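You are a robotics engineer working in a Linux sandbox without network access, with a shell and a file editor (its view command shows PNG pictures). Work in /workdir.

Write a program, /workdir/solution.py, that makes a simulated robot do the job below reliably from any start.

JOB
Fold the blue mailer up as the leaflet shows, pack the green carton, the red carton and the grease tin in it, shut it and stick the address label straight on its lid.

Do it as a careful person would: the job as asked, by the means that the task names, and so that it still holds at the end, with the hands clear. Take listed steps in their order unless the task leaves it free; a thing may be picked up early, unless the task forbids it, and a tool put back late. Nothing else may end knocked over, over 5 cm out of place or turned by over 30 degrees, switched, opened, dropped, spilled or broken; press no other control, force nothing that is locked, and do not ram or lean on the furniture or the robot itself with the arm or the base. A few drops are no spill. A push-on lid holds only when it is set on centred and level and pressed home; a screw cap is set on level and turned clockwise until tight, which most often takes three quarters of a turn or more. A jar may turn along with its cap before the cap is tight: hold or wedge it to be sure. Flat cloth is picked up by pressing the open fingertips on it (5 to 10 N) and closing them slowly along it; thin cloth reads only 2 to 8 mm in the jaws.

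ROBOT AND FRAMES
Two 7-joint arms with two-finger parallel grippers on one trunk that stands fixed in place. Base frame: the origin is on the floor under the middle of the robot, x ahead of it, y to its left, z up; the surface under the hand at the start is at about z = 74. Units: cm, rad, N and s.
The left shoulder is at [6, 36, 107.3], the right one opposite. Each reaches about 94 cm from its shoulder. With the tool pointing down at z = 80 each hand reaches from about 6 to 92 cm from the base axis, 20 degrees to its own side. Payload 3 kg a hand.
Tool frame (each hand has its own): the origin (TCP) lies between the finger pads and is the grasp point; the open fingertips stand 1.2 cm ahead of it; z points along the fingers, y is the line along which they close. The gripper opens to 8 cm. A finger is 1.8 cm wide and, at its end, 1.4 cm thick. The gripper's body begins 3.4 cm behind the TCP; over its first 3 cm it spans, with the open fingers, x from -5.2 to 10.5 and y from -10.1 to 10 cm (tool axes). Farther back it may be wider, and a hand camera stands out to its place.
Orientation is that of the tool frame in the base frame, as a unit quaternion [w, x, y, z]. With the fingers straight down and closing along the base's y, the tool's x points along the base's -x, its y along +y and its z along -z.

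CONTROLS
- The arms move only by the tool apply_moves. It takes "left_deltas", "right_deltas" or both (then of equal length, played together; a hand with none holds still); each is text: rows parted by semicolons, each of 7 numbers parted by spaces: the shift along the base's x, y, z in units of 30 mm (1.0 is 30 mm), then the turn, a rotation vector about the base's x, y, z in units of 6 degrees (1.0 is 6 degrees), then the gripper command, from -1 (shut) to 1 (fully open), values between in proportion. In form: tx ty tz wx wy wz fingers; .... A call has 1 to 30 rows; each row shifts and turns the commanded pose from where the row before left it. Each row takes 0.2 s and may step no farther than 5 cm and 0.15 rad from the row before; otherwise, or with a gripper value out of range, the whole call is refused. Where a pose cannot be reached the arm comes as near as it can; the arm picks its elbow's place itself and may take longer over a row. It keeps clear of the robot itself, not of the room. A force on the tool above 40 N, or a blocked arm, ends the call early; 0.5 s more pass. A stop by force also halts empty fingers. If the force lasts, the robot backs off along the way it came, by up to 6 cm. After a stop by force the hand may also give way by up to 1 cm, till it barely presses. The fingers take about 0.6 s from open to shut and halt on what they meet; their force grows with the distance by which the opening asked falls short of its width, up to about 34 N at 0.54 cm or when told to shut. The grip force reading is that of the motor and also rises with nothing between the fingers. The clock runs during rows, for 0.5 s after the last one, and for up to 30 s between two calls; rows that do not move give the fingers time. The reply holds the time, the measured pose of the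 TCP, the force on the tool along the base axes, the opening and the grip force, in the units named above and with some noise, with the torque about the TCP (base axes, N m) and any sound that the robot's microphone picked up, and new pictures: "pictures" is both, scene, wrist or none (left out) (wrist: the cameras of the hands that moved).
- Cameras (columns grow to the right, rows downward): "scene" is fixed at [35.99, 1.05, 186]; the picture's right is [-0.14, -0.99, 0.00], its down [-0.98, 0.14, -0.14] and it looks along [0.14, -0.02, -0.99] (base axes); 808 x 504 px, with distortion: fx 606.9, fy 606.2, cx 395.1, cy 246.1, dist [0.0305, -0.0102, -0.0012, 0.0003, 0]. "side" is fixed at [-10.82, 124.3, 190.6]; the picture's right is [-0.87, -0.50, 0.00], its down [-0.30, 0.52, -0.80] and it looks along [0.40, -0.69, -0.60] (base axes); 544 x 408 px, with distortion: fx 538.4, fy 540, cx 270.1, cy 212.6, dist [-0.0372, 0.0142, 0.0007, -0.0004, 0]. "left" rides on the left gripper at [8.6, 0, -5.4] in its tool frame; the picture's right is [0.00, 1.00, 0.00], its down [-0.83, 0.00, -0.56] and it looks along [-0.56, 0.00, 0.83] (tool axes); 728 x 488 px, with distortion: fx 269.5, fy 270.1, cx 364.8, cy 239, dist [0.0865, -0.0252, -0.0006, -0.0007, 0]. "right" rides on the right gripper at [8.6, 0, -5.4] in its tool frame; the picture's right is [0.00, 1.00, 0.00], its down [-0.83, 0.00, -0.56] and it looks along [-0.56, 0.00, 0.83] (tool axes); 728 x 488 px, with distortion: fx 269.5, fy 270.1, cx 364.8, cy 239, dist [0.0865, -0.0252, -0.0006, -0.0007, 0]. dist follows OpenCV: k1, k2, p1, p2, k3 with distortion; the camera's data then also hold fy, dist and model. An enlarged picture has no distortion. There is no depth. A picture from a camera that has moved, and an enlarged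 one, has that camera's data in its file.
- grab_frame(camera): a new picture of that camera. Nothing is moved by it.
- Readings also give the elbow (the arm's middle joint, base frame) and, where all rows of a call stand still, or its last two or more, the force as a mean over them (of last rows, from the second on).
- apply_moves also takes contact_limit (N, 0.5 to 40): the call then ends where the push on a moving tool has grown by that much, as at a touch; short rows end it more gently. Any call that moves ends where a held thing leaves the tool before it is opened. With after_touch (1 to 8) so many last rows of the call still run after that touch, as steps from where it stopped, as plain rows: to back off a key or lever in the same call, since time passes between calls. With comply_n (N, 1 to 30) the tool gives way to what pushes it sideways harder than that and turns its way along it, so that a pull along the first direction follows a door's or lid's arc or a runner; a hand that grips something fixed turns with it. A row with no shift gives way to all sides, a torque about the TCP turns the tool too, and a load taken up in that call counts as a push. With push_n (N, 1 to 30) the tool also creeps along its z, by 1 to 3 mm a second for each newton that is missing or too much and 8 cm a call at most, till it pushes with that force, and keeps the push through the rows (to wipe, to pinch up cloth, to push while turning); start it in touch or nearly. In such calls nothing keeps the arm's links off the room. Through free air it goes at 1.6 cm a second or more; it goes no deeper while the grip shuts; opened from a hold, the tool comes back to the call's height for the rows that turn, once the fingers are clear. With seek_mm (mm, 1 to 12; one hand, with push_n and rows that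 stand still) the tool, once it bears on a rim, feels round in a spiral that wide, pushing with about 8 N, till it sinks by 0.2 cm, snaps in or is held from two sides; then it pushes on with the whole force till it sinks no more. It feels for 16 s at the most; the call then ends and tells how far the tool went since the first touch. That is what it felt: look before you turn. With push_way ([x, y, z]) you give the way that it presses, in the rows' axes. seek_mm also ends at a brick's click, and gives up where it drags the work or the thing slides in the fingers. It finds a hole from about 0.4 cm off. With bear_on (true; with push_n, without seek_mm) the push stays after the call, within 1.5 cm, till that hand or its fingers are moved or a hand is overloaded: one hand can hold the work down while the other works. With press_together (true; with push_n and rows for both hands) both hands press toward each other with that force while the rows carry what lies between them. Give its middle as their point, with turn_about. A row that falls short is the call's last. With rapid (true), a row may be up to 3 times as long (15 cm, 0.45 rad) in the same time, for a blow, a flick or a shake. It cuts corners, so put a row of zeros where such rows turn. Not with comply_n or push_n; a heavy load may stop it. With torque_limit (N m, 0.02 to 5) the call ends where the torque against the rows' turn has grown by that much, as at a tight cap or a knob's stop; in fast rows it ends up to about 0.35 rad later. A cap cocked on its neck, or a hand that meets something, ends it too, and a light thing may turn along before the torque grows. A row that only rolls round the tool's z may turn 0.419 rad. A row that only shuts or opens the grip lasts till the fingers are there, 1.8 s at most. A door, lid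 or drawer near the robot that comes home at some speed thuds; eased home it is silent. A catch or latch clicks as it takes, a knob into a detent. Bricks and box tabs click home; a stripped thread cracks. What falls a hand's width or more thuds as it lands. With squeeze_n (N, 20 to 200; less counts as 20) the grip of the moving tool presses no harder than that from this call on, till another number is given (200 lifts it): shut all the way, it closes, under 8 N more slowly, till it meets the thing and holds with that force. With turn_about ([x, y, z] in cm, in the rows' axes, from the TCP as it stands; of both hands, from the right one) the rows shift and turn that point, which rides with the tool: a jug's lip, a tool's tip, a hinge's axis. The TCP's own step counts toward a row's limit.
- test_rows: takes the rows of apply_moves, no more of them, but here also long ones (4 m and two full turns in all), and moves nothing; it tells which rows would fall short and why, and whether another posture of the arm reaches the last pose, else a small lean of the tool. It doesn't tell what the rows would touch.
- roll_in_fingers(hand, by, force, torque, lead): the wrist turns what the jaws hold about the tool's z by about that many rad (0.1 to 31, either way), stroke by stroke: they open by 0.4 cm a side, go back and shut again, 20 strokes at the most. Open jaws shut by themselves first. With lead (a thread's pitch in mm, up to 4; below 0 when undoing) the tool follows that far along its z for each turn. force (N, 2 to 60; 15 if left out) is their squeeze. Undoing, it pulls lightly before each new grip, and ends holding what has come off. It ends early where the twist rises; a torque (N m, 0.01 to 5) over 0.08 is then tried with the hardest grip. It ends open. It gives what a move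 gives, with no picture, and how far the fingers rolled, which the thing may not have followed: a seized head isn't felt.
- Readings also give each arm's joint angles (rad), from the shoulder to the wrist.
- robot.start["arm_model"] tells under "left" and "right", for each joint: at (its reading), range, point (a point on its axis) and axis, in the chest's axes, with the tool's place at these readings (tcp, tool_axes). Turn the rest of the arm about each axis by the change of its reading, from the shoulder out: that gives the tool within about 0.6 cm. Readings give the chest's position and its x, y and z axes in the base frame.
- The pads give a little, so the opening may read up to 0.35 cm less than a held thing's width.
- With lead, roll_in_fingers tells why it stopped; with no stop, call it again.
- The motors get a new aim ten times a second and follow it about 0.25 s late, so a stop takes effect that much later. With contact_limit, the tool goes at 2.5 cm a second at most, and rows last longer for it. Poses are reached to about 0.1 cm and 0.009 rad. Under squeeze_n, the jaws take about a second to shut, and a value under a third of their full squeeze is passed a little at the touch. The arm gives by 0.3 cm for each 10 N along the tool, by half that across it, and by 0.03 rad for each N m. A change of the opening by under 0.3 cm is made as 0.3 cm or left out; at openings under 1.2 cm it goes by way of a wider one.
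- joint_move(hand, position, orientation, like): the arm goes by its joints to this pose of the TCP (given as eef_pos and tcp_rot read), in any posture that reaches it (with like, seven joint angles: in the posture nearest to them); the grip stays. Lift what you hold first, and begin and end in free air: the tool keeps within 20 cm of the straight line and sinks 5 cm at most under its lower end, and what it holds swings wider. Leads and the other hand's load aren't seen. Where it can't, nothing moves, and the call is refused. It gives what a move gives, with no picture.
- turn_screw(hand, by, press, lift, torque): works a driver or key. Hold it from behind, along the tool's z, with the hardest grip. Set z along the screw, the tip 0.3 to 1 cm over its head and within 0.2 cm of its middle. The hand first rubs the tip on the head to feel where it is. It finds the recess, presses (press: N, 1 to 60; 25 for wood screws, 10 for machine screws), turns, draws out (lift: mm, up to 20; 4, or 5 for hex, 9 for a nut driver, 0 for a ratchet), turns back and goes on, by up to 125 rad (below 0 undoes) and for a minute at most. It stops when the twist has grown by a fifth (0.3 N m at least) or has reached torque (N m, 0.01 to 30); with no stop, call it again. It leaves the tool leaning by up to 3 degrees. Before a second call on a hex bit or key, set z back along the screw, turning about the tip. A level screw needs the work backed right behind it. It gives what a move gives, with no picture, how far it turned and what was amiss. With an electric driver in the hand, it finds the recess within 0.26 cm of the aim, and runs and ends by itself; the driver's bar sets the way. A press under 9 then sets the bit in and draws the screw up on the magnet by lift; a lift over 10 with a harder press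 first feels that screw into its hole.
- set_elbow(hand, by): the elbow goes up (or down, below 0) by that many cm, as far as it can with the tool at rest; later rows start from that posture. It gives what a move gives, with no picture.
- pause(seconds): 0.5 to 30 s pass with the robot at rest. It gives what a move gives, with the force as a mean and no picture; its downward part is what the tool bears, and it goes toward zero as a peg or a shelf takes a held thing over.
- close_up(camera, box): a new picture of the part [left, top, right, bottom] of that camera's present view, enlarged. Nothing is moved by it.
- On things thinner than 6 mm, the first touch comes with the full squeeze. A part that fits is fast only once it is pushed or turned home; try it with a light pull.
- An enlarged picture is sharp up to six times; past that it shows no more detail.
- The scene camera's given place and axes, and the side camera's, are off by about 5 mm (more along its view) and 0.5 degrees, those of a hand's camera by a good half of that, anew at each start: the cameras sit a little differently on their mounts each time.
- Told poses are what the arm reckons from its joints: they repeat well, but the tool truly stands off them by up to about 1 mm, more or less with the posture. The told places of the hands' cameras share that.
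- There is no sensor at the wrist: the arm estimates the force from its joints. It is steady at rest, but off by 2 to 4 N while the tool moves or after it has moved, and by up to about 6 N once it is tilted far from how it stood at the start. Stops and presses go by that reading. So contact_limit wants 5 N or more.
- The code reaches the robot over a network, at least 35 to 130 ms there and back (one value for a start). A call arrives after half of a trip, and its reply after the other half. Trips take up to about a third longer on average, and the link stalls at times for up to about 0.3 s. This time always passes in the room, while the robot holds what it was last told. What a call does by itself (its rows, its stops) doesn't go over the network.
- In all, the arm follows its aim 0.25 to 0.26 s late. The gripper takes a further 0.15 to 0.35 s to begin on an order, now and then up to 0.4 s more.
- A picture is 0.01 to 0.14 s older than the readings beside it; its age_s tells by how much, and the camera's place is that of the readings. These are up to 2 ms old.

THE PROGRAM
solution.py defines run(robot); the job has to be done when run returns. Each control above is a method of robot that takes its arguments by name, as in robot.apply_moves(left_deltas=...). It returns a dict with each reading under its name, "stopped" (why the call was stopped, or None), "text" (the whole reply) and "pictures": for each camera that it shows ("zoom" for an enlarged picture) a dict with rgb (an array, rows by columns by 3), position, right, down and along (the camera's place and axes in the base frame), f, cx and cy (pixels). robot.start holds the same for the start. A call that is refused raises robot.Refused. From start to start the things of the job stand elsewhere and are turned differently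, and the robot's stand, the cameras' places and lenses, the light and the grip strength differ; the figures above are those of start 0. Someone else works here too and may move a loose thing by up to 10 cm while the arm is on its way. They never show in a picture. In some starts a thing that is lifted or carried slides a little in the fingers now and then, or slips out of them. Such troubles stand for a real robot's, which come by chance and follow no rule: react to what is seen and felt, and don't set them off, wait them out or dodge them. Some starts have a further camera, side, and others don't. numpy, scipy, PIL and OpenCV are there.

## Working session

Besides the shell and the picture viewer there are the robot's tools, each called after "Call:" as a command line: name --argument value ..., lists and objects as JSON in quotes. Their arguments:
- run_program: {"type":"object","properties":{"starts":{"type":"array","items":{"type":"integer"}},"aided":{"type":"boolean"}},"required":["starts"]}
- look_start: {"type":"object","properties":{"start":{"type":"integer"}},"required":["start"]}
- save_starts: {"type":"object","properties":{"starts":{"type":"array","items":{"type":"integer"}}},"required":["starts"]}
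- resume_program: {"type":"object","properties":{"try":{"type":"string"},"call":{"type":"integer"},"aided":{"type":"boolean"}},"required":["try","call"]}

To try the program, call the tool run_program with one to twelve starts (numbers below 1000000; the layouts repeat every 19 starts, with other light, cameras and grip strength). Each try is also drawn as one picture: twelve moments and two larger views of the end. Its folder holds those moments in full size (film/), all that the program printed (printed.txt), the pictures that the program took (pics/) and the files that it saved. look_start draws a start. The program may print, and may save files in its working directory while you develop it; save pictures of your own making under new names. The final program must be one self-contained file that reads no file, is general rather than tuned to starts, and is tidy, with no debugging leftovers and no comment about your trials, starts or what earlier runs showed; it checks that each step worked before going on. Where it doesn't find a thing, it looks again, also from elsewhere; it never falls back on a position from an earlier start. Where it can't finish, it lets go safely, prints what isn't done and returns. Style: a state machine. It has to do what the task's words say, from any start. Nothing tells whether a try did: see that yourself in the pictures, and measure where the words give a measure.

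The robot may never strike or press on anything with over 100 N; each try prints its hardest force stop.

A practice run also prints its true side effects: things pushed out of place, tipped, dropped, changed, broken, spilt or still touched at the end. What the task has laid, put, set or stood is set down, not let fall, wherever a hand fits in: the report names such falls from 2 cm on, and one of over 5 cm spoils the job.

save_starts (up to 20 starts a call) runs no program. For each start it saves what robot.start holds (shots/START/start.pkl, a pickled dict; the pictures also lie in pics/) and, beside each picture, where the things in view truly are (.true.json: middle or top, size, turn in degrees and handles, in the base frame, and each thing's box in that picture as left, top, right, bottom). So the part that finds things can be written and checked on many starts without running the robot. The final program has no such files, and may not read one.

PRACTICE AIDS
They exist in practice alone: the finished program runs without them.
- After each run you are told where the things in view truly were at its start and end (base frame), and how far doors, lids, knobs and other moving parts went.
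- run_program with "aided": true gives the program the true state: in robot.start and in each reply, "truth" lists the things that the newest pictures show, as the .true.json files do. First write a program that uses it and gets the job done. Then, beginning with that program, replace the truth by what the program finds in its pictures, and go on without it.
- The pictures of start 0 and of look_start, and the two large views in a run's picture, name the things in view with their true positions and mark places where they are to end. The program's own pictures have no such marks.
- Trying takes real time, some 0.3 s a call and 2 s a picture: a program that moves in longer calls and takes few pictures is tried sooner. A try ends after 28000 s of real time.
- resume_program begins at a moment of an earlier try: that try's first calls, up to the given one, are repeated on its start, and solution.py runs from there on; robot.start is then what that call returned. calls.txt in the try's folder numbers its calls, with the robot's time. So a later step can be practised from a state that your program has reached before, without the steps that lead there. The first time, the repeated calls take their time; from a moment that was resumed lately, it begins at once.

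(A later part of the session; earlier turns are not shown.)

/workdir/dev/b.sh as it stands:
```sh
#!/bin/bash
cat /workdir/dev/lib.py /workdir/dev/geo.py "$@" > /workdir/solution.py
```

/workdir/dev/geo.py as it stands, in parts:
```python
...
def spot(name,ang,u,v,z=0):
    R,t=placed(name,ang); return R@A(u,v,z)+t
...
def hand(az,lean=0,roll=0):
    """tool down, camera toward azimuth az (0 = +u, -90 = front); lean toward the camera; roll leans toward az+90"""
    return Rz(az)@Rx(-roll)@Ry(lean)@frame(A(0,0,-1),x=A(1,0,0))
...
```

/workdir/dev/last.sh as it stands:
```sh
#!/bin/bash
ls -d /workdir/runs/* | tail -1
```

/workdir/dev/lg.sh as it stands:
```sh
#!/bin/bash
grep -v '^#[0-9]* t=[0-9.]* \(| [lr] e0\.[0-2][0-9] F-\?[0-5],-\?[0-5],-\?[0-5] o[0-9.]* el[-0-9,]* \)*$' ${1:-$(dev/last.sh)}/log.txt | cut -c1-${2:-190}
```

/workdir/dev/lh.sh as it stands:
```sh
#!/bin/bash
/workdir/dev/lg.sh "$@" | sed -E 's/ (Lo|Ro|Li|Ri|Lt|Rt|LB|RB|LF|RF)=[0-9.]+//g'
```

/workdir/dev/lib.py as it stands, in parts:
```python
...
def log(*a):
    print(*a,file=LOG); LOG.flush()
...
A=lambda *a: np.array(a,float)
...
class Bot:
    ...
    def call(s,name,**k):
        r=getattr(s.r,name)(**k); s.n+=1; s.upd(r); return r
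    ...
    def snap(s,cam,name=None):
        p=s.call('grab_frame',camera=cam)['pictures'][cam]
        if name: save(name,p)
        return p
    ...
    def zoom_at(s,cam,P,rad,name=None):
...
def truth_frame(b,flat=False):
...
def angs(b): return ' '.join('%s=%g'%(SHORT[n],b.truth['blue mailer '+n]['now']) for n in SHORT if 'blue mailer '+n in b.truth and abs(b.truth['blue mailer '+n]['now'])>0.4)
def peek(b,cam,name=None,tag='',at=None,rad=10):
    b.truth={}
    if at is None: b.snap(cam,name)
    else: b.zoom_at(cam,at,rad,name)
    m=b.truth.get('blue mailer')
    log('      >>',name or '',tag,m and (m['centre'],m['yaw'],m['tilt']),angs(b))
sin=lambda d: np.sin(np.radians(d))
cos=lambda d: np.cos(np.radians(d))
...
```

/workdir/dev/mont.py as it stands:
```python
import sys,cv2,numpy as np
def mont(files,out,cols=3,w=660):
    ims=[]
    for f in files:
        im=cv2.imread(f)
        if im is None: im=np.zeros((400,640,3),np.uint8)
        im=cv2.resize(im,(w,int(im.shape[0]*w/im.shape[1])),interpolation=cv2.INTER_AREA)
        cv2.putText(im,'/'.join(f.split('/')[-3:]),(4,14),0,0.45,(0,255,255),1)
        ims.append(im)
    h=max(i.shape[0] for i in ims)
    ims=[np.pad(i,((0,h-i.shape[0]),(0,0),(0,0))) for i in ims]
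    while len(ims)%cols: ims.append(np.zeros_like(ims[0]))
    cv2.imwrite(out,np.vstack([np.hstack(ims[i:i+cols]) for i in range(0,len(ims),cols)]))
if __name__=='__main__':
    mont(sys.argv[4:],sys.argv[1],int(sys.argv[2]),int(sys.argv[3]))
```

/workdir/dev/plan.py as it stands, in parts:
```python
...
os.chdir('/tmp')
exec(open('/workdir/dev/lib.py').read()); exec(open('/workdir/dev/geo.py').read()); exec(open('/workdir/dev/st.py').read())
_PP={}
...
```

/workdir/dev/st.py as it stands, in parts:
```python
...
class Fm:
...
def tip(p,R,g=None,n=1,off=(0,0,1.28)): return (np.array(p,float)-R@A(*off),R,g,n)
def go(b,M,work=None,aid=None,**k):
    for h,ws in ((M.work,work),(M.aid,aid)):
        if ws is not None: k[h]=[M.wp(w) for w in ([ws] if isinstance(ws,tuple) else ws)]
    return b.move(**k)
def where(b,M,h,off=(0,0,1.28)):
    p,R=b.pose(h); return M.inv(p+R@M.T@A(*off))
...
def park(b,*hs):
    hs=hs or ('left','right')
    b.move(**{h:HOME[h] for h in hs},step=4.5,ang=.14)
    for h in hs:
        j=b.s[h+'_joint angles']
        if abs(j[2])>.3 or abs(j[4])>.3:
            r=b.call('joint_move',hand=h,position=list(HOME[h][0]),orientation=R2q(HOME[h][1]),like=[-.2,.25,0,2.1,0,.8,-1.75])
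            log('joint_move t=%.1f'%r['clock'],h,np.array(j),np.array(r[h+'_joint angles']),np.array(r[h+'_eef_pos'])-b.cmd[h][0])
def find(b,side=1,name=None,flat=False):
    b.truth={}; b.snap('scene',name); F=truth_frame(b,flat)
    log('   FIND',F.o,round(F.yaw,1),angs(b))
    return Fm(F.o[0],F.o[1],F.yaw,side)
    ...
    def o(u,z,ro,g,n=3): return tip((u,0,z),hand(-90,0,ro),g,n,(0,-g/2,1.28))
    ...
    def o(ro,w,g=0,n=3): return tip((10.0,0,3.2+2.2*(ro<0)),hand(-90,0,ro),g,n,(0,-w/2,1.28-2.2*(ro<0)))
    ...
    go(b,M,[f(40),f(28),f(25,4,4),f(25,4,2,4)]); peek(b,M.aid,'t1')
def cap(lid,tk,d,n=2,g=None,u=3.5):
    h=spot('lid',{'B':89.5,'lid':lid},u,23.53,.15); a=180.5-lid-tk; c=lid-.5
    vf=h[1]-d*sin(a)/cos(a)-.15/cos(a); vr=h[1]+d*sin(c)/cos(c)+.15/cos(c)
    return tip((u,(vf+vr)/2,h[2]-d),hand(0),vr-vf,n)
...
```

Call:
resume_program --try "066_start0" --call 217 --aided true

```text
start 0: the program ran to its end; ended at 573 s after 67 calls; force stops 0; side effects: none; picture: runs/068_start0/film.png
truly, at the start (base frame, cm): blue mailer middle [46.0, 2.7, 74.1], turned -73.0 degrees; green carton middle [63.1, 35.1, 75.6], turned -100.0 degrees; blue mailer inside top [46.3, 2.9, 74.3], turned -73.0 degrees; red carton middle [55.4, 36.4, 75.6], turned -100.0 degrees; grease tin middle [47.9, 37.7, 75.6], turned -100.0 degrees; address label middle [48.1, -36.6, 81.5], turned -85.0 degrees; order board middle [55.2, 36.4, 74.4], turned -100.0 degrees; blue mailer left inner wall middle [39.8, 22.6, 74.1], turned to 0.0 degrees (shut 90.0, open 0.0); blue mailer left wall top middle [40.9, 19.0, 74.1], turned to 0.0 degrees (shut 90.0, open 0.0); blue mailer left back ear middle [50.9, 16.9, 74.1], turned to 0.0 degrees (shut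 90.0, open 0.0); blue mailer left outer wall middle [42.0, 15.4, 74.1], turned to -0.0 degrees (shut 90.0, open 0.0); blue mailer left lid wing middle [59.8, 18.9, 74.1], turned to 0.0 degrees (shut 90.0, open 0.0); blue mailer right back ear middle [58.1, -6.1, 74.1], turned to 0.0 degrees (shut 90.0, open 0.0); blue mailer right wall top middle [51.0, -13.6, 74.1], turned to 0.0 degrees (shut 90.0, open 0.0); blue mailer right outer wall middle [49.9, -10.0, 74.1], turned to -0.0 degrees (shut 90.0, open 0.0); blue mailer right inner wall middle [52.2, -17.1, 74.1], turned to 0.0 degrees (shut 90.0, open 0.0)
truly, at the end (base frame, cm): blue mailer middle [51.5, 0.2, 74.1], turned -83.0 degrees; green carton middle [53.2, -2.4, 75.1], turned 10.0 degrees; blue mailer inside top [51.9, 0.2, 74.3], turned -83.0 degrees; red carton middle [52.6, 3.5, 75.1], turned 7.0 degrees; grease tin middle [52.5, 0.2, 76.7], turned -94.0 degrees; address label middle [48.1, -36.6, 81.5], turned -85.0 degrees; label feeder middle [52.4, -36.2, 77.7], turned -85.0 degrees; orange towel middle [64.8, 56.0, 75.9], its own corners [[61.8, 51.2, 74.3], [56.2, 59.6, 74.3], [59.7, 60.9, 78.0], [77.1, 47.5, 74.3]], 36% lying open; teal swim shirt middle [68.7, -57.9, 77.2], its own corners (two of the hem, then the upper outer ends) [[76.6, -57.5, 74.1], [69.4, -58.3, 74.1], [63.8, -48.1, 74.1], [74.2, -65.6, 74.1]], the middle of its top edge [60.3, -55.7, 74.5], 21% lying open; order board middle [55.2, 36.4, 74.4], turned -100.0 degrees; blue mailer right wall top middle [52.8, -9.3, 81.0], turned to 92.7 degrees (shut 90.0, open 0.0); blue mailer left wall top middle [50.3, 9.6, 81.0], turned to 92.6 degrees (shut 90.0, open 0.0); blue mailer right lid wing middle [52.3, -8.4, 82.6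], turned to 93.0 degrees (shut 90.0, open 0.0); blue mailer left lid wing middle [50.1, 8.6, 82.6], turned to 93.0 degrees (shut 90.0, open 0.0); blue mailer left back ear middle [53.4, 10.0, 77.4], turned to 89.5 degrees (shut 90.0, open 0.0); blue mailer right outer wall middle [52.8, -9.6, 77.6], turned to 89.6 degrees (shut 90.0, open 0.0)
truly, parts that move: blue mailer left inner wall turns from 90 (shut) to 0 (open) degrees: 0 at the start, 0 to 86.8 on the way, 86.8 at the end; blue mailer left wall top turns from 90 (shut) to 0 (open) degrees: 0 at the start, 0 to 92.8 on the way, 92.6 at the end; blue mailer left back ear turns from 90 (shut) to 0 (open) degrees: 0 at the start, 0 to 89.5 on the way, 89.5 at the end; blue mailer left outer wall turns from 90 (shut) to 0 (open) degrees: -0 at the start, -0 to 89.6 on the way, 89.6 at the end; blue mailer left lid wing turns from 90 (shut) to 0 (open) degrees: 0 at the start, 0 to 159.4 on the way, 93 at the end; blue mailer right back ear turns from 90 (shut) to 0 (open) degrees: 0 at the start, 0 to 89.5 on the way, 89.5 at the end; blue mailer right wall top turns from 90 (shut) to 0 (open) degrees: 0 at the start, 0 to 92.9 on the way, 92.7 at the end; blue mailer right outer wall turns from 90 (shut) to 0 (open) degrees: -0 at the start, -0 to 89.6 on the way, 89.6 at the end
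```

```bash
cd /workdir; dev/lh.sh
```

```text
   FIND [57.11 -0.44 74.  ] -91.8 Rw=1.3
#2 t=458.7 | l e0.09 F0,-1,-2 o3.35 el25,29 j0.1,0.4,0.5,2.2,-0.4,0.5,-0.7 
#3 t=462.1 | l e0.04 F-2,-1,-2 o0.27 el27,29 j0.2,0.5,0.4,2.2,-0.4,0.5,-0.7 
      >> a1  ([57.1, -0.4, 74.2], -92.0, 0) B=89.5 F=89.6 lid=0.5
#5 t=465.6 | r e0.04 F0,-1,0 o7.99 el28,-31 j0.2,0.5,0.1,1.9,0.3,0.7,-0.5 
      >>   ([57.1, -0.4, 74.2], -92.0, 0) B=89.5 F=89.7 lid=0.5 Rw=1.3
#7 t=467.9 | r e0.06 F1,0,0 o7.99 el24,-31 j0.3,0.4,0.0,2.1,0.3,0.6,-0.3 
      >>   ([57.0, -0.4, 74.2], -92.0, 0) B=90.9 F=89.8 lid=4.5 Rw=10.4
#9 t=472.2 | r e0.09 F-2,-1,1 o7.99 el20,-24 j0.8,0.4,-0.4,2.3,-0.3,0.2,1.0 
      >> wr  ([57.2, -0.4, 74.2], -91.0, 0) F=89.5 lid=-1.9 Rw=157.9
#12 t=483.5 | r e0.11 F1,0,0 o7.99 el15,-33 j0.5,0.0,-0.2,2.3,0.0,0.8,0.3 
      >>   ([57.1, -0.4, 74.2], -92.0, 0) B=89.6 F=89.6 lid=-1.4
#14 t=487.7 | l e0.07 F-1,0,-1 o3.37 el8,32 j-0.1,-0.1,0.5,2.6,0.1,0.7,-1.2 
#15 t=490.8 | l e0.04 F-2,0,-1 o3.37 el19,39 j-0.3,0.2,0.2,2.1,-0.0,0.9,-1.7 | r e0.02 F0,-1,-1 o7.99 el19,-36 j0.1,0.2,-0.3,2.1,0.1,0.9,-1.8 
   FIND [57.11 -0.44 74.  ] -91.8 Rw=93.2
#17 t=494.5 | r e0.09 F-1,0,0 o3.37 el22,-25 j0.6,0.4,0.0,2.2,-0.0,0.5,-0.9 
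#18 t=498.0 | r e0.10 F-1,-1,-1 o0.27 el24,-24 j0.6,0.5,0.0,2.2,-0.1,0.4,-0.9 
      >> a2  ([57.1, -0.5, 74.2], -92.0, 0) B=89.6 F=89.7 lid=-1.1 Rw=93.2
#20 t=501.3 | l e0.05 F1,1,0 o7.99 el29,33 j0.0,0.6,0.3,1.8,0.1,0.7,-0.5 
      >>   ([57.1, -0.5, 74.2], -92.0, 0) B=89.6 F=89.8 lid=-1.1 Rw=93.2
#22 t=503.6 | l e0.02 F2,1,-2 o7.99 el26,32 j0.1,0.4,0.2,2.1,0.1,0.6,-0.2 
      >>   ([57.0, -0.5, 74.2], -92.0, 0) B=90.8 F=90 Lw=9.8 Rw=93.2
#24 t=507.8 | l e0.06 F-2,3,-2 o7.97 el21,25 j0.7,0.4,-0.2,2.2,-0.5,0.2,1.0 
      >> wl  ([57.1, -0.5, 74.2], -92.0, 0) F=89.8 lid=-1.7 Lw=159.4
#27 t=519.1 | l e0.10 F-1,-1,-2 o7.99 el16,32 j0.3,0.1,0.1,2.3,-0.0,0.8,0.3 
      >>   ([57.0, -0.5, 74.1], -92.0, 0) B=89.5 F=89.9 lid=-1.4 Rw=93.2
#29 t=525.0 | l e0.05 F-1,2,0 o0.25 el24,28 j0.3,0.4,0.2,1.8,-0.1,1.0,-1.0 
      >>   ([57.1, -0.5, 74.2], -92.0, 0) F=89.8 lid=-0.5 tuck=0.8 Lw=93.2 Rw=93.2
#31 t=526.5 | l e0.06 F-2,0,-2 o0.25 el21,28 j0.4,0.3,0.2,2.0,-0.3,0.6,-0.8 
      >>   ([57.1, -0.5, 74.2], -92.0, 0) F=89.6 lid=1.1 tuck=14 Lw=93.2 Rw=93.2
#33 t=528.0 | l e0.09 F-1,2,0 o0.25 el19,28 j0.5,0.2,-0.0,2.2,-0.8,0.3,-0.3 
      >>   ([57.1, -0.5, 74.2], -92.0, 0) F=89.5 lid=1.8 tuck=29.7 Lw=93.2 Rw=93.2
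#35 t=529.5 | l e0.03 F-3,2,2 o0.25 el18,26 j0.7,0.3,-0.2,2.2,-1.8,0.3,0.6 
      >>   ([57.1, -0.5, 74.2], -92.0, 0) F=89.5 lid=1.4 tuck=48.5 Lw=93.2 Rw=93.2
#38 t=535.8 | l e0.08 F1,2,-3 o3.96 el17,29 j0.5,0.2,0.1,2.2,-0.5,0.5,-0.6 
      >> t1  ([57.1, -0.5, 74.2], -92.0, 0) B=89.2 F=89.8 lid=0.5 tuck=25.2 Rw=93.2
#40 t=541.7 | r e0.05 F-1,1,0 o3.37 el8,-35 j0.3,-0.2,0.0,2.7,0.0,0.6,-0.2 
#41 t=543.9 | l e0.06 F-1,-1,0 o4.36 el26,26 j0.4,0.5,0.1,1.6,-0.1,1.1,-1.0 
      >>   ([57.0, -0.5, 74.1], -92.0, 0) B=89.2 lid=0.5 tuck=25.2 Lw=93.2 Rw=93.2
#43 t=545.7 | l e0.07 F2,0,1 o4.36 el24,27 j0.4,0.4,0.2,1.8,-0.1,0.9,-1.0 
      >>   ([57.0, -0.5, 74.1], -92.0, 0) B=90.9 lid=8.3 tuck=31.6 Lw=93.2 Rw=93.1
#45 t=547.2 | l e0.29 F0,0,6 o4.37 el25,26 j0.4,0.5,0.1,1.8,-0.1,0.9,-1.0 
      >> t2  ([57.1, -0.5, 74.1], -92.0, 0) B=91.1 lid=14.5 tuck=33.2 Lw=93.2 Rw=93.1
#47 t=550.3 | l e0.07 F0,0,4 o4.36 el26,25 j0.4,0.5,0.1,1.9,-0.1,0.8,-1.0 
      >> t3  ([56.7, -0.5, 74.1], -90.0, 0) B=91.1 F=89.8 lid=34.8 tuck=24.9 Lw=93.2 Rw=93.1
#49 t=551.4 | l e0.09 F1,0,4 o4.36 el26,25 j0.4,0.5,0.1,1.9,-0.1,0.8,-1.0 
#50 t=553.2 | l e0.07 F1,-1,4 o4.36 el26,25 j0.4,0.5,0.1,1.9,-0.1,0.8,-1.0 
d 5.229314444644693
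      >>   ([56.7, -0.5, 74.1], -90.0, 0) B=91.1 F=89.8 lid=42 tuck=24.9 Lw=93.2 Rw=93.1
#52 t=555.6 | l e0.09 F2,-1,2 o4.36 el25,25 j0.4,0.5,0.1,1.9,-0.1,0.7,-1.0 
      >> c12  ([55.7, -0.4, 74.1], -89.0, 0) B=91.1 F=89.8 lid=41.3 tuck=24.9 Lw=93.1 Rw=93.1
#54 t=558.1 | l e0.04 F2,-2,2 o4.36 el25,25 j0.4,0.5,0.1,2.0,-0.1,0.7,-1.0 
      >> c25  ([54.9, -0.4, 74.1], -88.0, 0) B=91.1 F=89.8 lid=47.4 tuck=24.9 Lw=93.1 Rw=93.1
#56 t=560.6 | l e0.09 F1,-1,3 o5.15 el25,25 j0.4,0.5,0.1,2.0,-0.1,0.7,-1.0 
      >> c40  ([54.3, -0.3, 74.1], -87.0, 0) B=91.1 F=89.8 lid=59.9 tuck=24.9 Lw=93.1 Rw=93.1
#58 t=562.5 | l e0.15 F0,0,3 o6.53 el25,25 j0.4,0.5,0.1,2.0,-0.1,0.6,-1.0 
      >> c54  ([53.5, -0.2, 74.1], -86.0, 0) B=91.1 F=89.8 lid=68.5 tuck=24.9 Lw=93.1 Rw=93
#60 t=565.0 | l e0.09 F0,-1,2 o7.33 el25,25 j0.5,0.5,0.1,2.0,-0.1,0.6,-1.0 
      >> c71  ([52.9, -0.1, 74.1], -85.0, 0) B=91.1 F=89.8 lid=78.3 tuck=24.9 Lw=93.1 Rw=93
#62 t=567.5 | l e0.04 F-1,-1,3 o7.99 el25,25 j0.5,0.5,0.1,2.1,-0.1,0.6,-0.9 
      >> c90  ([52.0, 0.2, 74.1], -84.0, 0) B=91.1 F=89.8 lid=86.9 tuck=24.9 Lw=93 Rw=93
#64 t=569.4 | l e0.04 F0,-1,-3 o7.99 el21,27 j0.4,0.3,0.2,2.1,-0.1,0.7,-1.0 
      >> c91  ([51.5, 0.2, 74.1], -83.0, 0) B=91.1 lid=48.8 tuck=24.8 Lw=93 Rw=93
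#66 t=572.8 | l e0.15 F0,0,-1 o7.99 el19,37 j-0.1,0.2,-0.1,2.1,0.0,0.9,-1.8 | r e0.03 F0,0,-1 o3.37 el19,-37 j0.1,0.2,-0.2,2.1,0.1,0.9,-1.8 
   FIND [51.52  0.17 74.  ] -82.7 Lw=93 Rw=93
```

```bash
cd /workdir; python3 - <<'E'
s=open('dev/st.py').read()
a=s.index("def cap(")
s=s[:a]+'''def cap(lid,tk,d,n=2,u=0,slack=0):
    h=spot('lid',{'B':89.5,'lid':lid},u,23.53,.15); a=180.5-lid-tk; c=lid-.5
    vf=h[1]-min(d/cos(a),6.35)*sin(a)-.15/cos(a); vr=h[1]+d*sin(c)/cos(c)+.15/cos(c)+slack
    return tip((u,(vf+vr)/2,h[2]-d),hand(0),vr-vf,n)
def nose(b,M):
    R=hand(0); g=6.3
    f=lambda t,n=2,dz=0: tip(spot('tuck',{'B':89.5,'tuck':t},0,29.88,0)+A(0,0,dz),R,g,n,(0,g/2+.72,1.28))
    go(b,M,[f(25,1,5),f(25,2,1),f(25,3,.2)]); peek(b,M.work)
    go(b,M,[f(t) for t in (30,38,46)]); peek(b,M.work)
    go(b,M,[f(t) for t in (58,70,82,90)]); peek(b,M.work,'t2')
    go(b,M,[cap(0,105,1.5,3,slack=.4),cap(0,118,2.8,3,slack=.3),cap(0,122,4.3,3,slack=.2)]); peek(b,M.work,'t3')
def close(b,M):
    w=cap(0,122,5.3,6,slack=.2); go(b,M,[(w[0],w[1],None,6)],contact_limit=6); z=where(b,M,M.work)[2]; d=spot('lid',{'B':89.5},0,23.53,.15)[2]-z; log('d',d); peek(b,M.work)
    for ls in ((4,8,12),(16,20,25),(30,35,40)):
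        go(b,M,[cap(l,122-l*.15,d-l*.01,3) for l in ls]); peek(b,M.work,'c%d'%ls[-1])
    go(b,M,[cap(48,116,4.2,3),cap(54,116,4,3)]); peek(b,M.work,'c54')
    go(b,M,[cap(60,112,3.5,3),cap(66,108,2.8,3),cap(71,104,2.3,3)]); peek(b,M.work,'c71')
    R=hand(0); f=lambda z,n=3: tip((0,-2.1,z),R,8,n)
    go(b,M,[f(8.3),f(7.8),f(7.35)]); peek(b,M.work,'c90')
    go(b,M,[f(8.5),f(16)]); peek(b,M.work,'c91')
'''
open('dev/st.py','w').write(s)
E
cat > dev/e30.py <<'E'
def main(b):
    M=Fm(57.08,-.47,-91.8,-1)
    nose(b,M)
    close(b,M)
    park(b); find(b,1,'f4')
E
dev/b.sh dev/st.py dev/e30.py; sed -n 256,259p runs/068_start0/calls.txt
```

```text
256 535.9 s grab_frame
257 541.7 s apply_moves
258 543.9 s apply_moves
259 543.9 s grab_frame
```

Call:
resume_program --try "068_start0" --call 257 --aided true

```text
start 0: the program ran to its end; ended at 562 s after 17 calls; force stops 0; side effects: order box lid is still touched; order box flap is still touched; picture: runs/069_start0/film.png
truly, at the start (base frame, cm): blue mailer middle [46.0, 2.7, 74.1], turned -73.0 degrees; green carton middle [63.1, 35.1, 75.6], turned -100.0 degrees; blue mailer inside top [46.3, 2.9, 74.3], turned -73.0 degrees; red carton middle [55.4, 36.4, 75.6], turned -100.0 degrees; grease tin middle [47.9, 37.7, 75.6], turned -100.0 degrees; address label middle [48.1, -36.6, 81.5], turned -85.0 degrees; order board middle [55.2, 36.4, 74.4], turned -100.0 degrees; blue mailer left inner wall middle [39.8, 22.6, 74.1], turned to 0.0 degrees (shut 90.0, open 0.0); blue mailer left wall top middle [40.9, 19.0, 74.1], turned to 0.0 degrees (shut 90.0, open 0.0); blue mailer left back ear middle [50.9, 16.9, 74.1], turned to 0.0 degrees (shut 90.0, open 0.0); blue mailer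 left outer wall middle [42.0, 15.4, 74.1], turned to -0.0 degrees (shut 90.0, open 0.0); blue mailer left lid wing middle [59.8, 18.9, 74.1], turned to 0.0 degrees (shut 90.0, open 0.0); blue mailer right back ear middle [58.1, -6.1, 74.1], turned to 0.0 degrees (shut 90.0, open 0.0); blue mailer right wall top middle [51.0, -13.6, 74.1], turned to 0.0 degrees (shut 90.0, open 0.0); blue mailer right outer wall middle [49.9, -10.0, 74.1], turned to -0.0 degrees (shut 90.0, open 0.0); blue mailer right inner wall middle [52.2, -17.1, 74.1], turned to 0.0 degrees (shut 90.0, open 0.0)
truly, at the end (base frame, cm): blue mailer middle [54.6, -0.5, 74.4], turned -92.0 degrees; green carton middle [55.2, -3.0, 75.3], turned 1.0 degrees; blue mailer inside top [55.0, -0.5, 74.5], turned -92.0 degrees; red carton middle [55.5, 2.4, 75.3], turned -1.0 degrees; grease tin middle [54.5, -0.6, 76.9], turned -101.0 degrees; address label middle [48.1, -36.6, 81.5], turned -85.0 degrees; blue mailer tuck flap middle [56.5, -0.6, 91.8], turned to 88.9 degrees (shut 90.0, open 0.0); blue mailer lid middle [60.0, -0.7, 86.5], turned to 6.4 degrees (shut 90.0, open 0.0); blue mailer left lid wing middle [57.7, 8.0, 86.3], turned to 93.1 degrees (shut 90.0, open 0.0); blue mailer right lid wing middle [57.2, -9.2, 86.3], turned to 93.1 degrees (shut 90.0, open 0.0); blue mailer back wall middle [60.4, -0.7, 77.6], turned to 90.4 degrees (shut 90.0, open 0.0); blue mailer left wall top middle [55.1, 9.0, 81.3], turned to 92.6 degrees (shut 90.0, open 0.0); blue mailer right wall top middle [54.6, -10.0, 81.3], turned to 92.7 degrees (shut 90.0, open 0.0); blue mailer front wall middle [49.1, -0.4, 78.0], turned to 89.8 degrees (shut 90.0, open 0.0); blue mailer left inner wall middle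 [55.0, 8.6, 77.8], turned to 86.8 degrees (shut 90.0, open 0.0); blue mailer right inner wall middle [54.5, -9.7, 77.8], turned to 86.7 degrees (shut 90.0, open 0.0)
truly, parts that move: blue mailer left inner wall turns from 90 (shut) to 0 (open) degrees: 0 at the start, 0 to 86.8 on the way, 86.8 at the end; blue mailer left wall top turns from 90 (shut) to 0 (open) degrees: 0 at the start, 0 to 92.8 on the way, 92.6 at the end; blue mailer left back ear turns from 90 (shut) to 0 (open) degrees: 0 at the start, 0 to 89.5 on the way, 89.5 at the end; blue mailer left outer wall turns from 90 (shut) to 0 (open) degrees: -0 at the start, -0 to 89.6 on the way, 89.6 at the end; blue mailer left lid wing turns from 90 (shut) to 0 (open) degrees: 0 at the start, 0 to 159.4 on the way, 93.1 at the end; blue mailer right back ear turns from 90 (shut) to 0 (open) degrees: 0 at the start, 0 to 89.5 on the way, 89.5 at the end; blue mailer right wall top turns from 90 (shut) to 0 (open) degrees: 0 at the start, 0 to 92.9 on the way, 92.7 at the end; blue mailer right outer wall turns from 90 (shut) to 0 (open) degrees: -0 at the start, -0 to 89.6 on the way, 89.6 at the end
```

```bash
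cd /workdir; dev/lh.sh
```

```text
      >>   ([57.0, -0.5, 74.1], -92.0, 0) B=89.2 lid=0.5 tuck=25.2 Lw=93.2 Rw=93.2
      >>   ([57.1, -0.5, 74.2], -92.0, 0) B=89.3 lid=1.5 tuck=39 Lw=93.2 Rw=93.1
      >> t2  ([58.0, -0.6, 74.1], -93.0, 0) B=89.4 F=89.8 lid=4.8 tuck=83.1 Lw=93.2 Rw=93.1
      >> t3  ([58.0, -0.6, 74.1], -93.0, 0) B=90.8 F=89.8 lid=10.7 tuck=122.7 Lw=93.2 Rw=93.1
#9 t=552.4 | l e0.73 F0,1,2 o6.08 el26,24 stopped in row 5 (left hand): the force on the tool changed by as much as was asked; the comman
d 4.579317005123464
      >>   ([58.0, -0.6, 74.1], -93.0, 0) B=90.8 F=89.8 lid=2.7 tuck=86.4 Lw=93.2 Rw=93.1
      >> c12  ([57.1, -0.5, 74.1], -92.0, 0) B=91.1 F=89.8 lid=8.1 tuck=81 Lw=93.2 Rw=93.1
#13 t=558.3 | l e0.69 F0,-1,-1 o5.63 el24,24 stopped in row 9 (left hand): the held thing left the tool; the commanded pose is now the measu
#14 t=559.0 | l e0.74 F0,3,12 o5.63 el24,24 
      >> c25  ([54.6, -0.5, 74.2], -92.0, 0) B=90.5 F=89.8 lid=-1.3 tuck=91.5 Lw=93.2 Rw=93.1
#16 t=561.5 | l e2.02 F-1,5,34 o5.67 el24,24 
HALT
      >> halt  ([54.6, -0.5, 74.4], -92.0, 2) B=90.4 F=89.8 lid=6.4 tuck=88.9 Lw=93.1 Rw=93.1
```

```bash
cd /workdir; python3 - <<'E'
s=open('dev/st.py').read()
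a=s.index("def nose(")
s=s[:a]+'''def refind(b,M,name=None):
    b.truth={}; b.snap(M.work,name); b.snap('scene'); F=truth_frame(b); log('   REFIND',F.o,round(F.yaw,1),angs(b)); return Fm(F.o[0],F.o[1],F.yaw,M.s)
def nose(b,M):
    R=hand(0); g=6.3
    f=lambda t,n=2,dz=0: tip(spot('tuck',{'B':89.5,'lid':np.interp(t,(25,45,90),(0,2,5)),'tuck':t},0,29.88,0)+A(0,0,dz),R,g,n,(0,g/2+.9,1.28))
    go(b,M,[f(25,1,5),f(25,2,1),f(25,3,.2)]); peek(b,M.work)
    go(b,M,[f(t) for t in (30,38,46)]); peek(b,M.work)
    go(b,M,[f(t) for t in (58,70,82)]); peek(b,M.work,'t2')
    go(b,M,[cap(4,t,5.2*-cos(t+3.5),3,slack=s) for t,s in ((100,.8),(115,.6),(128,.4),(140,.2))]); peek(b,M.work,'t3')
    go(b,M,[cap(3,142,4.3,3)])
def close(b,M):
    M=refind(b,M); d=4.68
    for ls in ((3,6,9,12),(16,20,25),(30,35,40)):
        go(b,M,[cap(l,142-l*.5,d-l*.006,3) for l in ls]); M=refind(b,M,'c%d'%ls[-1])
    go(b,M,[cap(48,120,4.2,3),cap(54,118,4,3)]); peek(b,M.work,'c54')
    go(b,M,[cap(60,113,3.5,3),cap(66,108,2.8,3),cap(71,104,2.3,3)]); peek(b,M.work,'c71')
    R=hand(0); f=lambda z,n=3: tip((0,-2.1,z),R,8,n)
    go(b,M,[f(8.3),f(7.8),f(7.35)]); peek(b,M.work,'c90')
    go(b,M,[f(8.5),f(16)]); peek(b,M.work,'c91')
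'''
open('dev/st.py','w').write(s)
E
dev/b.sh dev/st.py dev/e30.py
```

```text
(no output)
```

Call:
resume_program --try "068_start0" --call 257 --aided true

```text
start 0: the program ran to its end; ended at 574 s after 30 calls; force stops 0; side effects: none; picture: runs/070_start0/film.png
truly, at the start (base frame, cm): blue mailer middle [46.0, 2.7, 74.1], turned -73.0 degrees; green carton middle [63.1, 35.1, 75.6], turned -100.0 degrees; blue mailer inside top [46.3, 2.9, 74.3], turned -73.0 degrees; red carton middle [55.4, 36.4, 75.6], turned -100.0 degrees; grease tin middle [47.9, 37.7, 75.6], turned -100.0 degrees; address label middle [48.1, -36.6, 81.5], turned -85.0 degrees; order board middle [55.2, 36.4, 74.4], turned -100.0 degrees; blue mailer left inner wall middle [39.8, 22.6, 74.1], turned to 0.0 degrees (shut 90.0, open 0.0); blue mailer left wall top middle [40.9, 19.0, 74.1], turned to 0.0 degrees (shut 90.0, open 0.0); blue mailer left back ear middle [50.9, 16.9, 74.1], turned to 0.0 degrees (shut 90.0, open 0.0); blue mailer left outer wall middle [42.0, 15.4, 74.1], turned to -0.0 degrees (shut 90.0, open 0.0); blue mailer left lid wing middle [59.8, 18.9, 74.1], turned to 0.0 degrees (shut 90.0, open 0.0); blue mailer right back ear middle [58.1, -6.1, 74.1], turned to 0.0 degrees (shut 90.0, open 0.0); blue mailer right wall top middle [51.0, -13.6, 74.1], turned to 0.0 degrees (shut 90.0, open 0.0); blue mailer right outer wall middle [49.9, -10.0, 74.1], turned to -0.0 degrees (shut 90.0, open 0.0); blue mailer right inner wall middle [52.2, -17.1, 74.1], turned to 0.0 degrees (shut 90.0, open 0.0)
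truly, at the end (base frame, cm): blue mailer middle [56.1, -0.5, 74.1], turned -92.0 degrees; green carton middle [56.8, -2.9, 75.1], turned 1.0 degrees; blue mailer inside top [56.5, -0.5, 74.3], turned -92.0 degrees; red carton middle [57.0, 2.5, 75.1], turned -1.0 degrees; grease tin middle [55.9, -0.5, 76.7], turned -101.0 degrees; address label middle [48.1, -36.6, 81.5], turned -85.0 degrees; label feeder middle [52.4, -36.2, 77.7], turned -85.0 degrees; orange towel middle [64.8, 56.0, 75.9], its own corners [[61.8, 51.2, 74.3], [56.2, 59.6, 74.3], [59.7, 60.9, 78.0], [77.1, 47.5, 74.3]], 36% lying open; teal swim shirt middle [68.7, -57.9, 77.2], its own corners (two of the hem, then the upper outer ends) [[76.6, -57.5, 74.1], [69.4, -58.3, 74.1], [63.8, -48.1, 74.1], [74.2, -65.6, 74.1]], the middle of its top edge [60.3, -55.7, 74.5], 21% lying open; order board middle [55.2, 36.4, 74.4], turned -100.0 degrees; blue mailer right wall top middle [55.8, -10.0, 81.0], turned to 92.6 degrees (shut 90.0, open 0.0); blue mailer left wall top middle [56.4, 9.0, 81.0], turned to 92.5 degrees (shut 90.0, open 0.0); blue mailer right lid wing middle [55.3, -9.1, 80.3], turned to 93.1 degrees (shut 90.0, open 0.0); blue mailer right outer wall middle [55.8, -10.4, 77.6], turned to 89.6 degrees (shut 90.0, open 0.0); blue mailer right inner wall middle [55.8, -9.7, 77.6], turned to 86.8 degrees (shut 90.0, open 0.0); blue mailer left lid wing middle [55.9, 8.0, 80.3], turned to 93.1 degrees (shut 90.0, open 0.0)
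truly, parts that move: blue mailer left inner wall turns from 90 (shut) to 0 (open) degrees: 0 at the start, 0 to 86.9 on the way, 86.9 at the end; blue mailer left wall top turns from 90 (shut) to 0 (open) degrees: 0 at the start, 0 to 92.7 on the way, 92.5 at the end; blue mailer left back ear turns from 90 (shut) to 0 (open) degrees: 0 at the start, 0 to 89.5 on the way, 89.5 at the end; blue mailer left outer wall turns from 90 (shut) to 0 (open) degrees: -0 at the start, -0 to 89.6 on the way, 89.6 at the end; blue mailer left lid wing turns from 90 (shut) to 0 (open) degrees: 0 at the start, 0 to 93.2 on the way, 93.1 at the end; blue mailer right back ear turns from 90 (shut) to 0 (open) degrees: 0 at the start, 0 to 0 on the way, 0 at the end; blue mailer right wall top turns from 90 (shut) to 0 (open) degrees: 0 at the start, 0 to 92.8 on the way, 92.6 at the end; blue mailer right outer wall turns from 90 (shut) to 0 (open) degrees: -0 at the start, -0 to 89.6 on the way, 89.6 at the end
```

```bash
cd /workdir; dev/lh.sh
```

```text
      >>   ([57.0, -0.5, 74.1], -92.0, 0) B=89.2 lid=0.5 tuck=25.2 Lw=93.2 Rw=93.2
      >>   ([57.1, -0.5, 74.1], -92.0, 0) B=89.3 lid=3.1 tuck=39.1 Lw=93.2 Rw=93.1
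      >> t2  ([57.3, -0.5, 74.1], -92.0, 0) B=89.4 F=89.8 lid=4.9 tuck=79 Lw=93.2 Rw=93.1
      >> t3  ([57.4, -0.5, 74.1], -92.0, 0) B=90 F=89.8 lid=4.2 tuck=138.2 Lw=93.2 Rw=93.1
   REFIND [57.37 -0.5  74.  ] -92.0 B=90 F=89.8 lid=4.2 tuck=138.7 Lw=93.2 Rw=93.1
   REFIND [57.33 -0.5  74.  ] -92.0 B=91.1 F=89.8 lid=7.3 tuck=136.7 Lw=93.2 Rw=93.1
#15 t=558.0 | l e0.55 F0,2,12 o4.45 el25,24 
   REFIND [56.4 -0.5 74. ] -92.0 B=91.1 F=89.8 lid=11.1 tuck=134 Lw=93.2 Rw=93.1
#18 t=561.2 | l e0.59 F-2,0,11 o5.51 el24,24 
   REFIND [56.34 -0.59 74.  ] -92.0 B=91 F=89.8 lid=31.4 tuck=121.2 Lw=93.2 Rw=93.1
#21 t=563.7 | l e0.39 F1,-1,4 o6.25 el25,24 
      >> c54  ([56.5, -0.6, 74.1], -92.0, 0) B=91.1 F=89.8 lid=45.9 tuck=118.3 Lw=93.2 Rw=93.1
#23 t=566.2 | l e0.48 F-2,2,8 o7.27 el25,24 
      >> c71  ([56.5, -0.6, 74.1], -92.0, 0) B=91.1 F=89.6 lid=59.3 tuck=106.9 Lw=93.2 Rw=93.1
#25 t=568.6 | l e0.17 F-4,0,6 o7.94 el25,23 
      >> c90  ([56.1, -0.5, 74.1], -92.0, 0) B=91 F=89.5 lid=82 tuck=96.8 Lw=93.1 Rw=93.1
      >> c91  ([56.1, -0.5, 74.1], -92.0, 0) B=91 F=89.5 lid=71.3 tuck=103.4 Lw=93.1 Rw=93.1
   FIND [56.1  -0.53 74.  ] -91.8 Lw=93.1
```

```bash
cd /workdir; cat > dev/e31.py <<'E'
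def main(b):
    M=find(b,-1); R=hand(-90)
    f=lambda v,z,n=3: tip((0,v,z),R,8,n)
    go(b,M,[f(-4,14),f(-3.6,10.8)]); peek(b,M.work,'p0')
    for v,z in ((-3.9,9),(-4.1,8),(-4.1,7.5),(-4.1,7.3),(-4.1,7.1),(-4.1,6.95),(-4.1,6.8)):
        r=go(b,M,[f(v,z)]); log(z,r['left_force'],where(b,M,M.work)); peek(b,M.work)
        if r['left_force'][2]>15: break
    go(b,M,[f(-4.1,8),f(-4.1,14)]); peek(b,M.work,'p1')
    b.call('pause',seconds=20); peek(b,M.work)
    park(b); find(b,1,'f4')
E
dev/b.sh dev/st.py dev/e31.py; tail -2 runs/070_start0/calls.txt
```

```text
286 573.6 s apply_moves
287 573.7 s grab_frame
```

Call:
resume_program --try "070_start0" --call 287 --aided true

```text
start 0: the program ran to its end; ended at 613 s after 23 calls; force stops 0; side effects: none; picture: runs/071_start0/film.png
truly, at the start (base frame, cm): blue mailer middle [46.0, 2.7, 74.1], turned -73.0 degrees; green carton middle [63.1, 35.1, 75.6], turned -100.0 degrees; blue mailer inside top [46.3, 2.9, 74.3], turned -73.0 degrees; red carton middle [55.4, 36.4, 75.6], turned -100.0 degrees; grease tin middle [47.9, 37.7, 75.6], turned -100.0 degrees; address label middle [48.1, -36.6, 81.5], turned -85.0 degrees; order board middle [55.2, 36.4, 74.4], turned -100.0 degrees; blue mailer left inner wall middle [39.8, 22.6, 74.1], turned to 0.0 degrees (shut 90.0, open 0.0); blue mailer left wall top middle [40.9, 19.0, 74.1], turned to 0.0 degrees (shut 90.0, open 0.0); blue mailer left back ear middle [50.9, 16.9, 74.1], turned to 0.0 degrees (shut 90.0, open 0.0); blue mailer left outer wall middle [42.0, 15.4, 74.1], turned to -0.0 degrees (shut 90.0, open 0.0); blue mailer left lid wing middle [59.8, 18.9, 74.1], turned to 0.0 degrees (shut 90.0, open 0.0); blue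 mailer right back ear middle [58.1, -6.1, 74.1], turned to 0.0 degrees (shut 90.0, open 0.0); blue mailer right wall top middle [51.0, -13.6, 74.1], turned to 0.0 degrees (shut 90.0, open 0.0); blue mailer right outer wall middle [49.9, -10.0, 74.1], turned to -0.0 degrees (shut 90.0, open 0.0); blue mailer right inner wall middle [52.2, -17.1, 74.1], turned to 0.0 degrees (shut 90.0, open 0.0)
truly, at the end (base frame, cm): blue mailer middle [56.1, -0.5, 74.1], turned -92.0 degrees; green carton middle [56.8, -3.0, 75.1], turned 1.0 degrees; blue mailer inside top [56.5, -0.5, 74.3], turned -92.0 degrees; red carton middle [57.0, 2.5, 75.1], turned -1.0 degrees; grease tin middle [55.9, -0.5, 76.7], turned -101.0 degrees; address label middle [48.1, -36.6, 81.5], turned -85.0 degrees; label feeder middle [52.4, -36.2, 77.7], turned -85.0 degrees; orange towel middle [64.8, 56.0, 75.9], its own corners [[61.8, 51.2, 74.3], [56.2, 59.6, 74.3], [59.7, 60.9, 78.0], [77.1, 47.5, 74.3]], 36% lying open; teal swim shirt middle [68.7, -57.9, 77.2], its own corners (two of the hem, then the upper outer ends) [[76.6, -57.5, 74.1], [69.4, -58.3, 74.1], [63.8, -48.1, 74.1], [74.2, -65.6, 74.1]], the middle of its top edge [60.3, -55.7, 74.5], 21% lying open; order board middle [55.2, 36.4, 74.4], turned -100.0 degrees; blue mailer right wall top middle [55.8, -10.0, 81.0], turned to 92.5 degrees (shut 90.0, open 0.0); blue mailer left wall top middle [56.4, 9.0, 81.0], turned to 92.5 degrees (shut 90.0, open 0.0); blue mailer right outer wall middle [55.8, -10.4, 77.6], turned to 89.6 degrees (shut 90.0, open 0.0); blue mailer right inner wall middle [55.8, -9.7, 77.6], turned to 86.9 degrees (shut 90.0, open 0.0); blue mailer right lid wing middle [55.9, -9.1, 78.3], turned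 to 93.1 degrees (shut 90.0, open 0.0); blue mailer left outer wall middle [56.4, 9.3, 77.6], turned to 89.6 degrees (shut 90.0, open 0.0)
truly, parts that move: blue mailer left inner wall turns from 90 (shut) to 0 (open) degrees: 0 at the start, 0 to 86.9 on the way, 86.9 at the end; blue mailer left wall top turns from 90 (shut) to 0 (open) degrees: 0 at the start, 0 to 92.7 on the way, 92.5 at the end; blue mailer left back ear turns from 90 (shut) to 0 (open) degrees: 0 at the start, 0 to 89.5 on the way, 89.5 at the end; blue mailer left outer wall turns from 90 (shut) to 0 (open) degrees: -0 at the start, -0 to 89.6 on the way, 89.6 at the end; blue mailer left lid wing turns from 90 (shut) to 0 (open) degrees: 0 at the start, 0 to 93.2 on the way, 93.1 at the end; blue mailer right back ear turns from 90 (shut) to 0 (open) degrees: 0 at the start, 0 to 89.5 on the way, 89.5 at the end; blue mailer right wall top turns from 90 (shut) to 0 (open) degrees: 0 at the start, 0 to 92.8 on the way, 92.5 at the end; blue mailer right outer wall turns from 90 (shut) to 0 (open) degrees: -0 at the start, -0 to 89.6 on the way, 89.6 at the end
```

```bash
cd /workdir; dev/lh.sh
```

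```text
   FIND [56.11 -0.54 74.  ] -91.8 Rw=93.1
      >> p0  ([56.1, -0.5, 74.1], -92.0, 0) B=91 F=89.5 lid=71.3 tuck=103.4 Lw=93.1
9 [-0.6, -1.0, 1.8] [-0.01 -3.92  8.98]
      >>   ([56.1, -0.5, 74.1], -92.0, 0) B=91 F=89.5 lid=78.9 tuck=99.1 Lw=93.1
8 [0.2, -1.0, 1.4] [ 0.02 -4.15  7.95]
      >>   ([56.1, -0.5, 74.1], -92.0, 0) B=91.1 F=89.5 lid=84.4 tuck=94.9 Lw=93.1
7.5 [-0.3, 0.4, 1.9] [ 0.   -4.15  7.53]
      >>   ([56.1, -0.5, 74.1], -92.0, 0) B=91.1 F=89.3 lid=86.7 tuck=92.8 Lw=93.1
7.3 [0.6, 1.1, 1.4] [ 0.02 -4.15  7.32]
      >>   ([56.1, -0.5, 74.1], -92.0, 0) B=91.1 F=89.3 lid=87.9 tuck=91.7 Lw=93.1
7.1 [-0.5, 0.0, 1.2] [-0.01 -4.08  7.06]
      >>   ([56.1, -0.5, 74.1], -92.0, 0) B=91.1 F=89.3 lid=89.5 tuck=90.2 Lw=93.1
6.95 [-0.5, -0.1, 1.9] [-0.   -4.07  6.97]
      >>   ([56.1, -0.5, 74.1], -92.0, 0) B=91.1 F=89.3 lid=90 tuck=89.7 Lw=93.1 Rw=93.1
6.8 [0.7, -0.2, 1.7] [-0.01 -4.08  6.83]
      >>   ([56.1, -0.5, 74.1], -92.0, 0) B=91.1 F=89.3 lid=91.1 tuck=88.5 Lw=93.1 Rw=93.1
      >> p1  ([56.1, -0.5, 74.1], -92.0, 0) B=91.1 F=89.3 lid=90.8 tuck=88.8 Lw=93.1 Rw=93.1
      >>   ([56.1, -0.5, 74.1], -92.0, 0) B=91.1 F=89.3 lid=90.8 tuck=88.8 Lw=93.1 Rw=93.1
   FIND [56.1  -0.53 74.  ] -91.8 Rw=93.1
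```

```bash
cd /workdir; cat > dev/e32.py <<'E'
def main(b):
    b.truth={}; b.snap('scene','f'); t=b.truth['address label']; log(t); c=np.array(t['centre'])
    b.zoom_at('scene',c,9,'z1'); b.zoom_at('side',c,9,'z2'); b.zoom_at('scene',(84,2,80),16,'z3')
    L=Fm(c[0],c[1],t['yaw'],1)
    go(b,L,[tip((0,-6,22),hand(-90),8)],step=4.5); b.snap('right','r1')
    go(b,L,[tip((0,-9,10),hand(-90),8)]); b.snap('right','r2')
    go(b,L,[tip((8,-8,12),hand(-20),8)]); b.snap('right','r3'); b.zoom_at('right',c,7,'r4')
    for t in b.truth.values():
        if 'label' in t['name']: log(t)
E
dev/b.sh dev/st.py dev/e32.py; tail -1 runs/071_start0/calls.txt
```

```text
310 613.0 s grab_frame
```

Call:
resume_program --try "071_start0" --call 310 --aided true

```text
start 0: the program ran to its end; ended at 621 s after 12 calls; force stops 0; side effects: none; picture: runs/072_start0/film.png
truly, at the start (base frame, cm): blue mailer middle [46.0, 2.7, 74.1], turned -73.0 degrees; green carton middle [63.1, 35.1, 75.6], turned -100.0 degrees; blue mailer inside top [46.3, 2.9, 74.3], turned -73.0 degrees; red carton middle [55.4, 36.4, 75.6], turned -100.0 degrees; grease tin middle [47.9, 37.7, 75.6], turned -100.0 degrees; address label middle [48.1, -36.6, 81.5], turned -85.0 degrees; order board middle [55.2, 36.4, 74.4], turned -100.0 degrees; blue mailer left inner wall middle [39.8, 22.6, 74.1], turned to 0.0 degrees (shut 90.0, open 0.0); blue mailer left wall top middle [40.9, 19.0, 74.1], turned to 0.0 degrees (shut 90.0, open 0.0); blue mailer left back ear middle [50.9, 16.9, 74.1], turned to 0.0 degrees (shut 90.0, open 0.0); blue mailer left outer wall middle [42.0, 15.4, 74.1], turned to -0.0 degrees (shut 90.0, open 0.0); blue mailer left lid wing middle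 [59.8, 18.9, 74.1], turned to 0.0 degrees (shut 90.0, open 0.0); blue mailer right back ear middle [58.1, -6.1, 74.1], turned to 0.0 degrees (shut 90.0, open 0.0); blue mailer right wall top middle [51.0, -13.6, 74.1], turned to 0.0 degrees (shut 90.0, open 0.0); blue mailer right outer wall middle [49.9, -10.0, 74.1], turned to -0.0 degrees (shut 90.0, open 0.0); blue mailer right inner wall middle [52.2, -17.1, 74.1], turned to 0.0 degrees (shut 90.0, open 0.0)
truly, at the end (base frame, cm): blue mailer middle [56.1, -0.5, 74.1], turned -92.0 degrees; address label middle [48.1, -36.6, 81.5], turned -85.0 degrees; label feeder middle [52.4, -36.2, 77.7], turned -85.0 degrees; orange towel middle [64.8, 56.0, 75.9], its own corners [[61.8, 51.2, 74.3], [56.2, 59.6, 74.3], [59.7, 60.9, 78.0], [77.1, 47.5, 74.3]], 36% lying open; order board middle [55.2, 36.4, 74.4], turned -100.0 degrees; teal swim shirt middle [68.7, -57.9, 77.2], its own corners (two of the hem, then the upper outer ends) [[76.6, -57.5, 74.1], [69.4, -58.3, 74.1], [63.8, -48.1, 74.1], [74.2, -65.6, 74.1]], the middle of its top edge [60.3, -55.7, 74.5], 21% lying open; blue mailer right front ear middle [52.6, -9.9, 77.5], turned to 89.5 degrees (shut 90.0, open 0.0); blue mailer right wall top middle [55.8, -10.0, 81.0], turned to 92.5 degrees (shut 90.0, open 0.0); blue mailer right outer wall middle [55.8, -10.4, 77.6], turned to 89.6 degrees (shut 90.0, open 0.0); blue mailer right inner wall middle [55.8, -9.7, 77.6], turned to 86.9 degrees (shut 90.0, open 0.0); blue mailer left wall top middle [56.4, 9.0, 81.0], turned to 92.5 degrees (shut 90.0, open 0.0); blue mailer left outer wall middle [56.4, 9.3, 77.6], turned to 89.6 degrees (shut 90.0, open 0.0); blue mailer left inner wall middle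 [56.4, 8.6, 77.6], turned to 86.9 degrees (shut 90.0, open 0.0); blue mailer left lid wing middle [56.5, 8.0, 78.3], turned to 93.1 degrees (shut 90.0, open 0.0)
truly, parts that move: blue mailer left inner wall turns from 90 (shut) to 0 (open) degrees: 0 at the start, 0 to 86.9 on the way, 86.9 at the end; blue mailer left wall top turns from 90 (shut) to 0 (open) degrees: 0 at the start, 0 to 92.5 on the way, 92.5 at the end; blue mailer left back ear turns from 90 (shut) to 0 (open) degrees: 0 at the start, 0 to 0 on the way, 0 at the end; blue mailer left outer wall turns from 90 (shut) to 0 (open) degrees: -0 at the start, -0 to 89.6 on the way, 89.6 at the end; blue mailer left lid wing turns from 90 (shut) to 0 (open) degrees: 0 at the start, 0 to 93.1 on the way, 93.1 at the end; blue mailer right back ear turns from 90 (shut) to 0 (open) degrees: 0 at the start, 0 to 0 on the way, 0 at the end; blue mailer right wall top turns from 90 (shut) to 0 (open) degrees: 0 at the start, 0 to 92.6 on the way, 92.5 at the end; blue mailer right outer wall turns from 90 (shut) to 0 (open) degrees: -0 at the start, -0 to 89.6 on the way, 89.6 at the end
```

```bash
cd /workdir; dev/lh.sh; R=$(dev/last.sh); python3 dev/mont.py v/m1.png 3 640 $R/z1.png $R/z2.png $R/z3.png $R/r1.png $R/r2.png $R/r3.png $R/r4.png $R/f.png
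```

```text
{'name': 'address label', 'centre': [48.1, -36.6, 81.5], 'size': [6.0, 8.0, 0.0], 'yaw': -85.0, 'tilt': 0, 'foot_top_z': [81.4, 81.6]}
{'name': 'address label', 'centre': [48.1, -36.6, 81.5], 'size': [6.0, 8.0, 0.0], 'yaw': -85.0, 'tilt': 0, 'foot_top_z': [81.4, 81.6]}
{'name': 'label feeder', 'centre': [52.4, -36.2, 77.7], 'size': [12.0, 11.8, 7.5], 'yaw': -85.0, 'tilt': 0, 'foot_top_z': [74.0, 81.5]}
```

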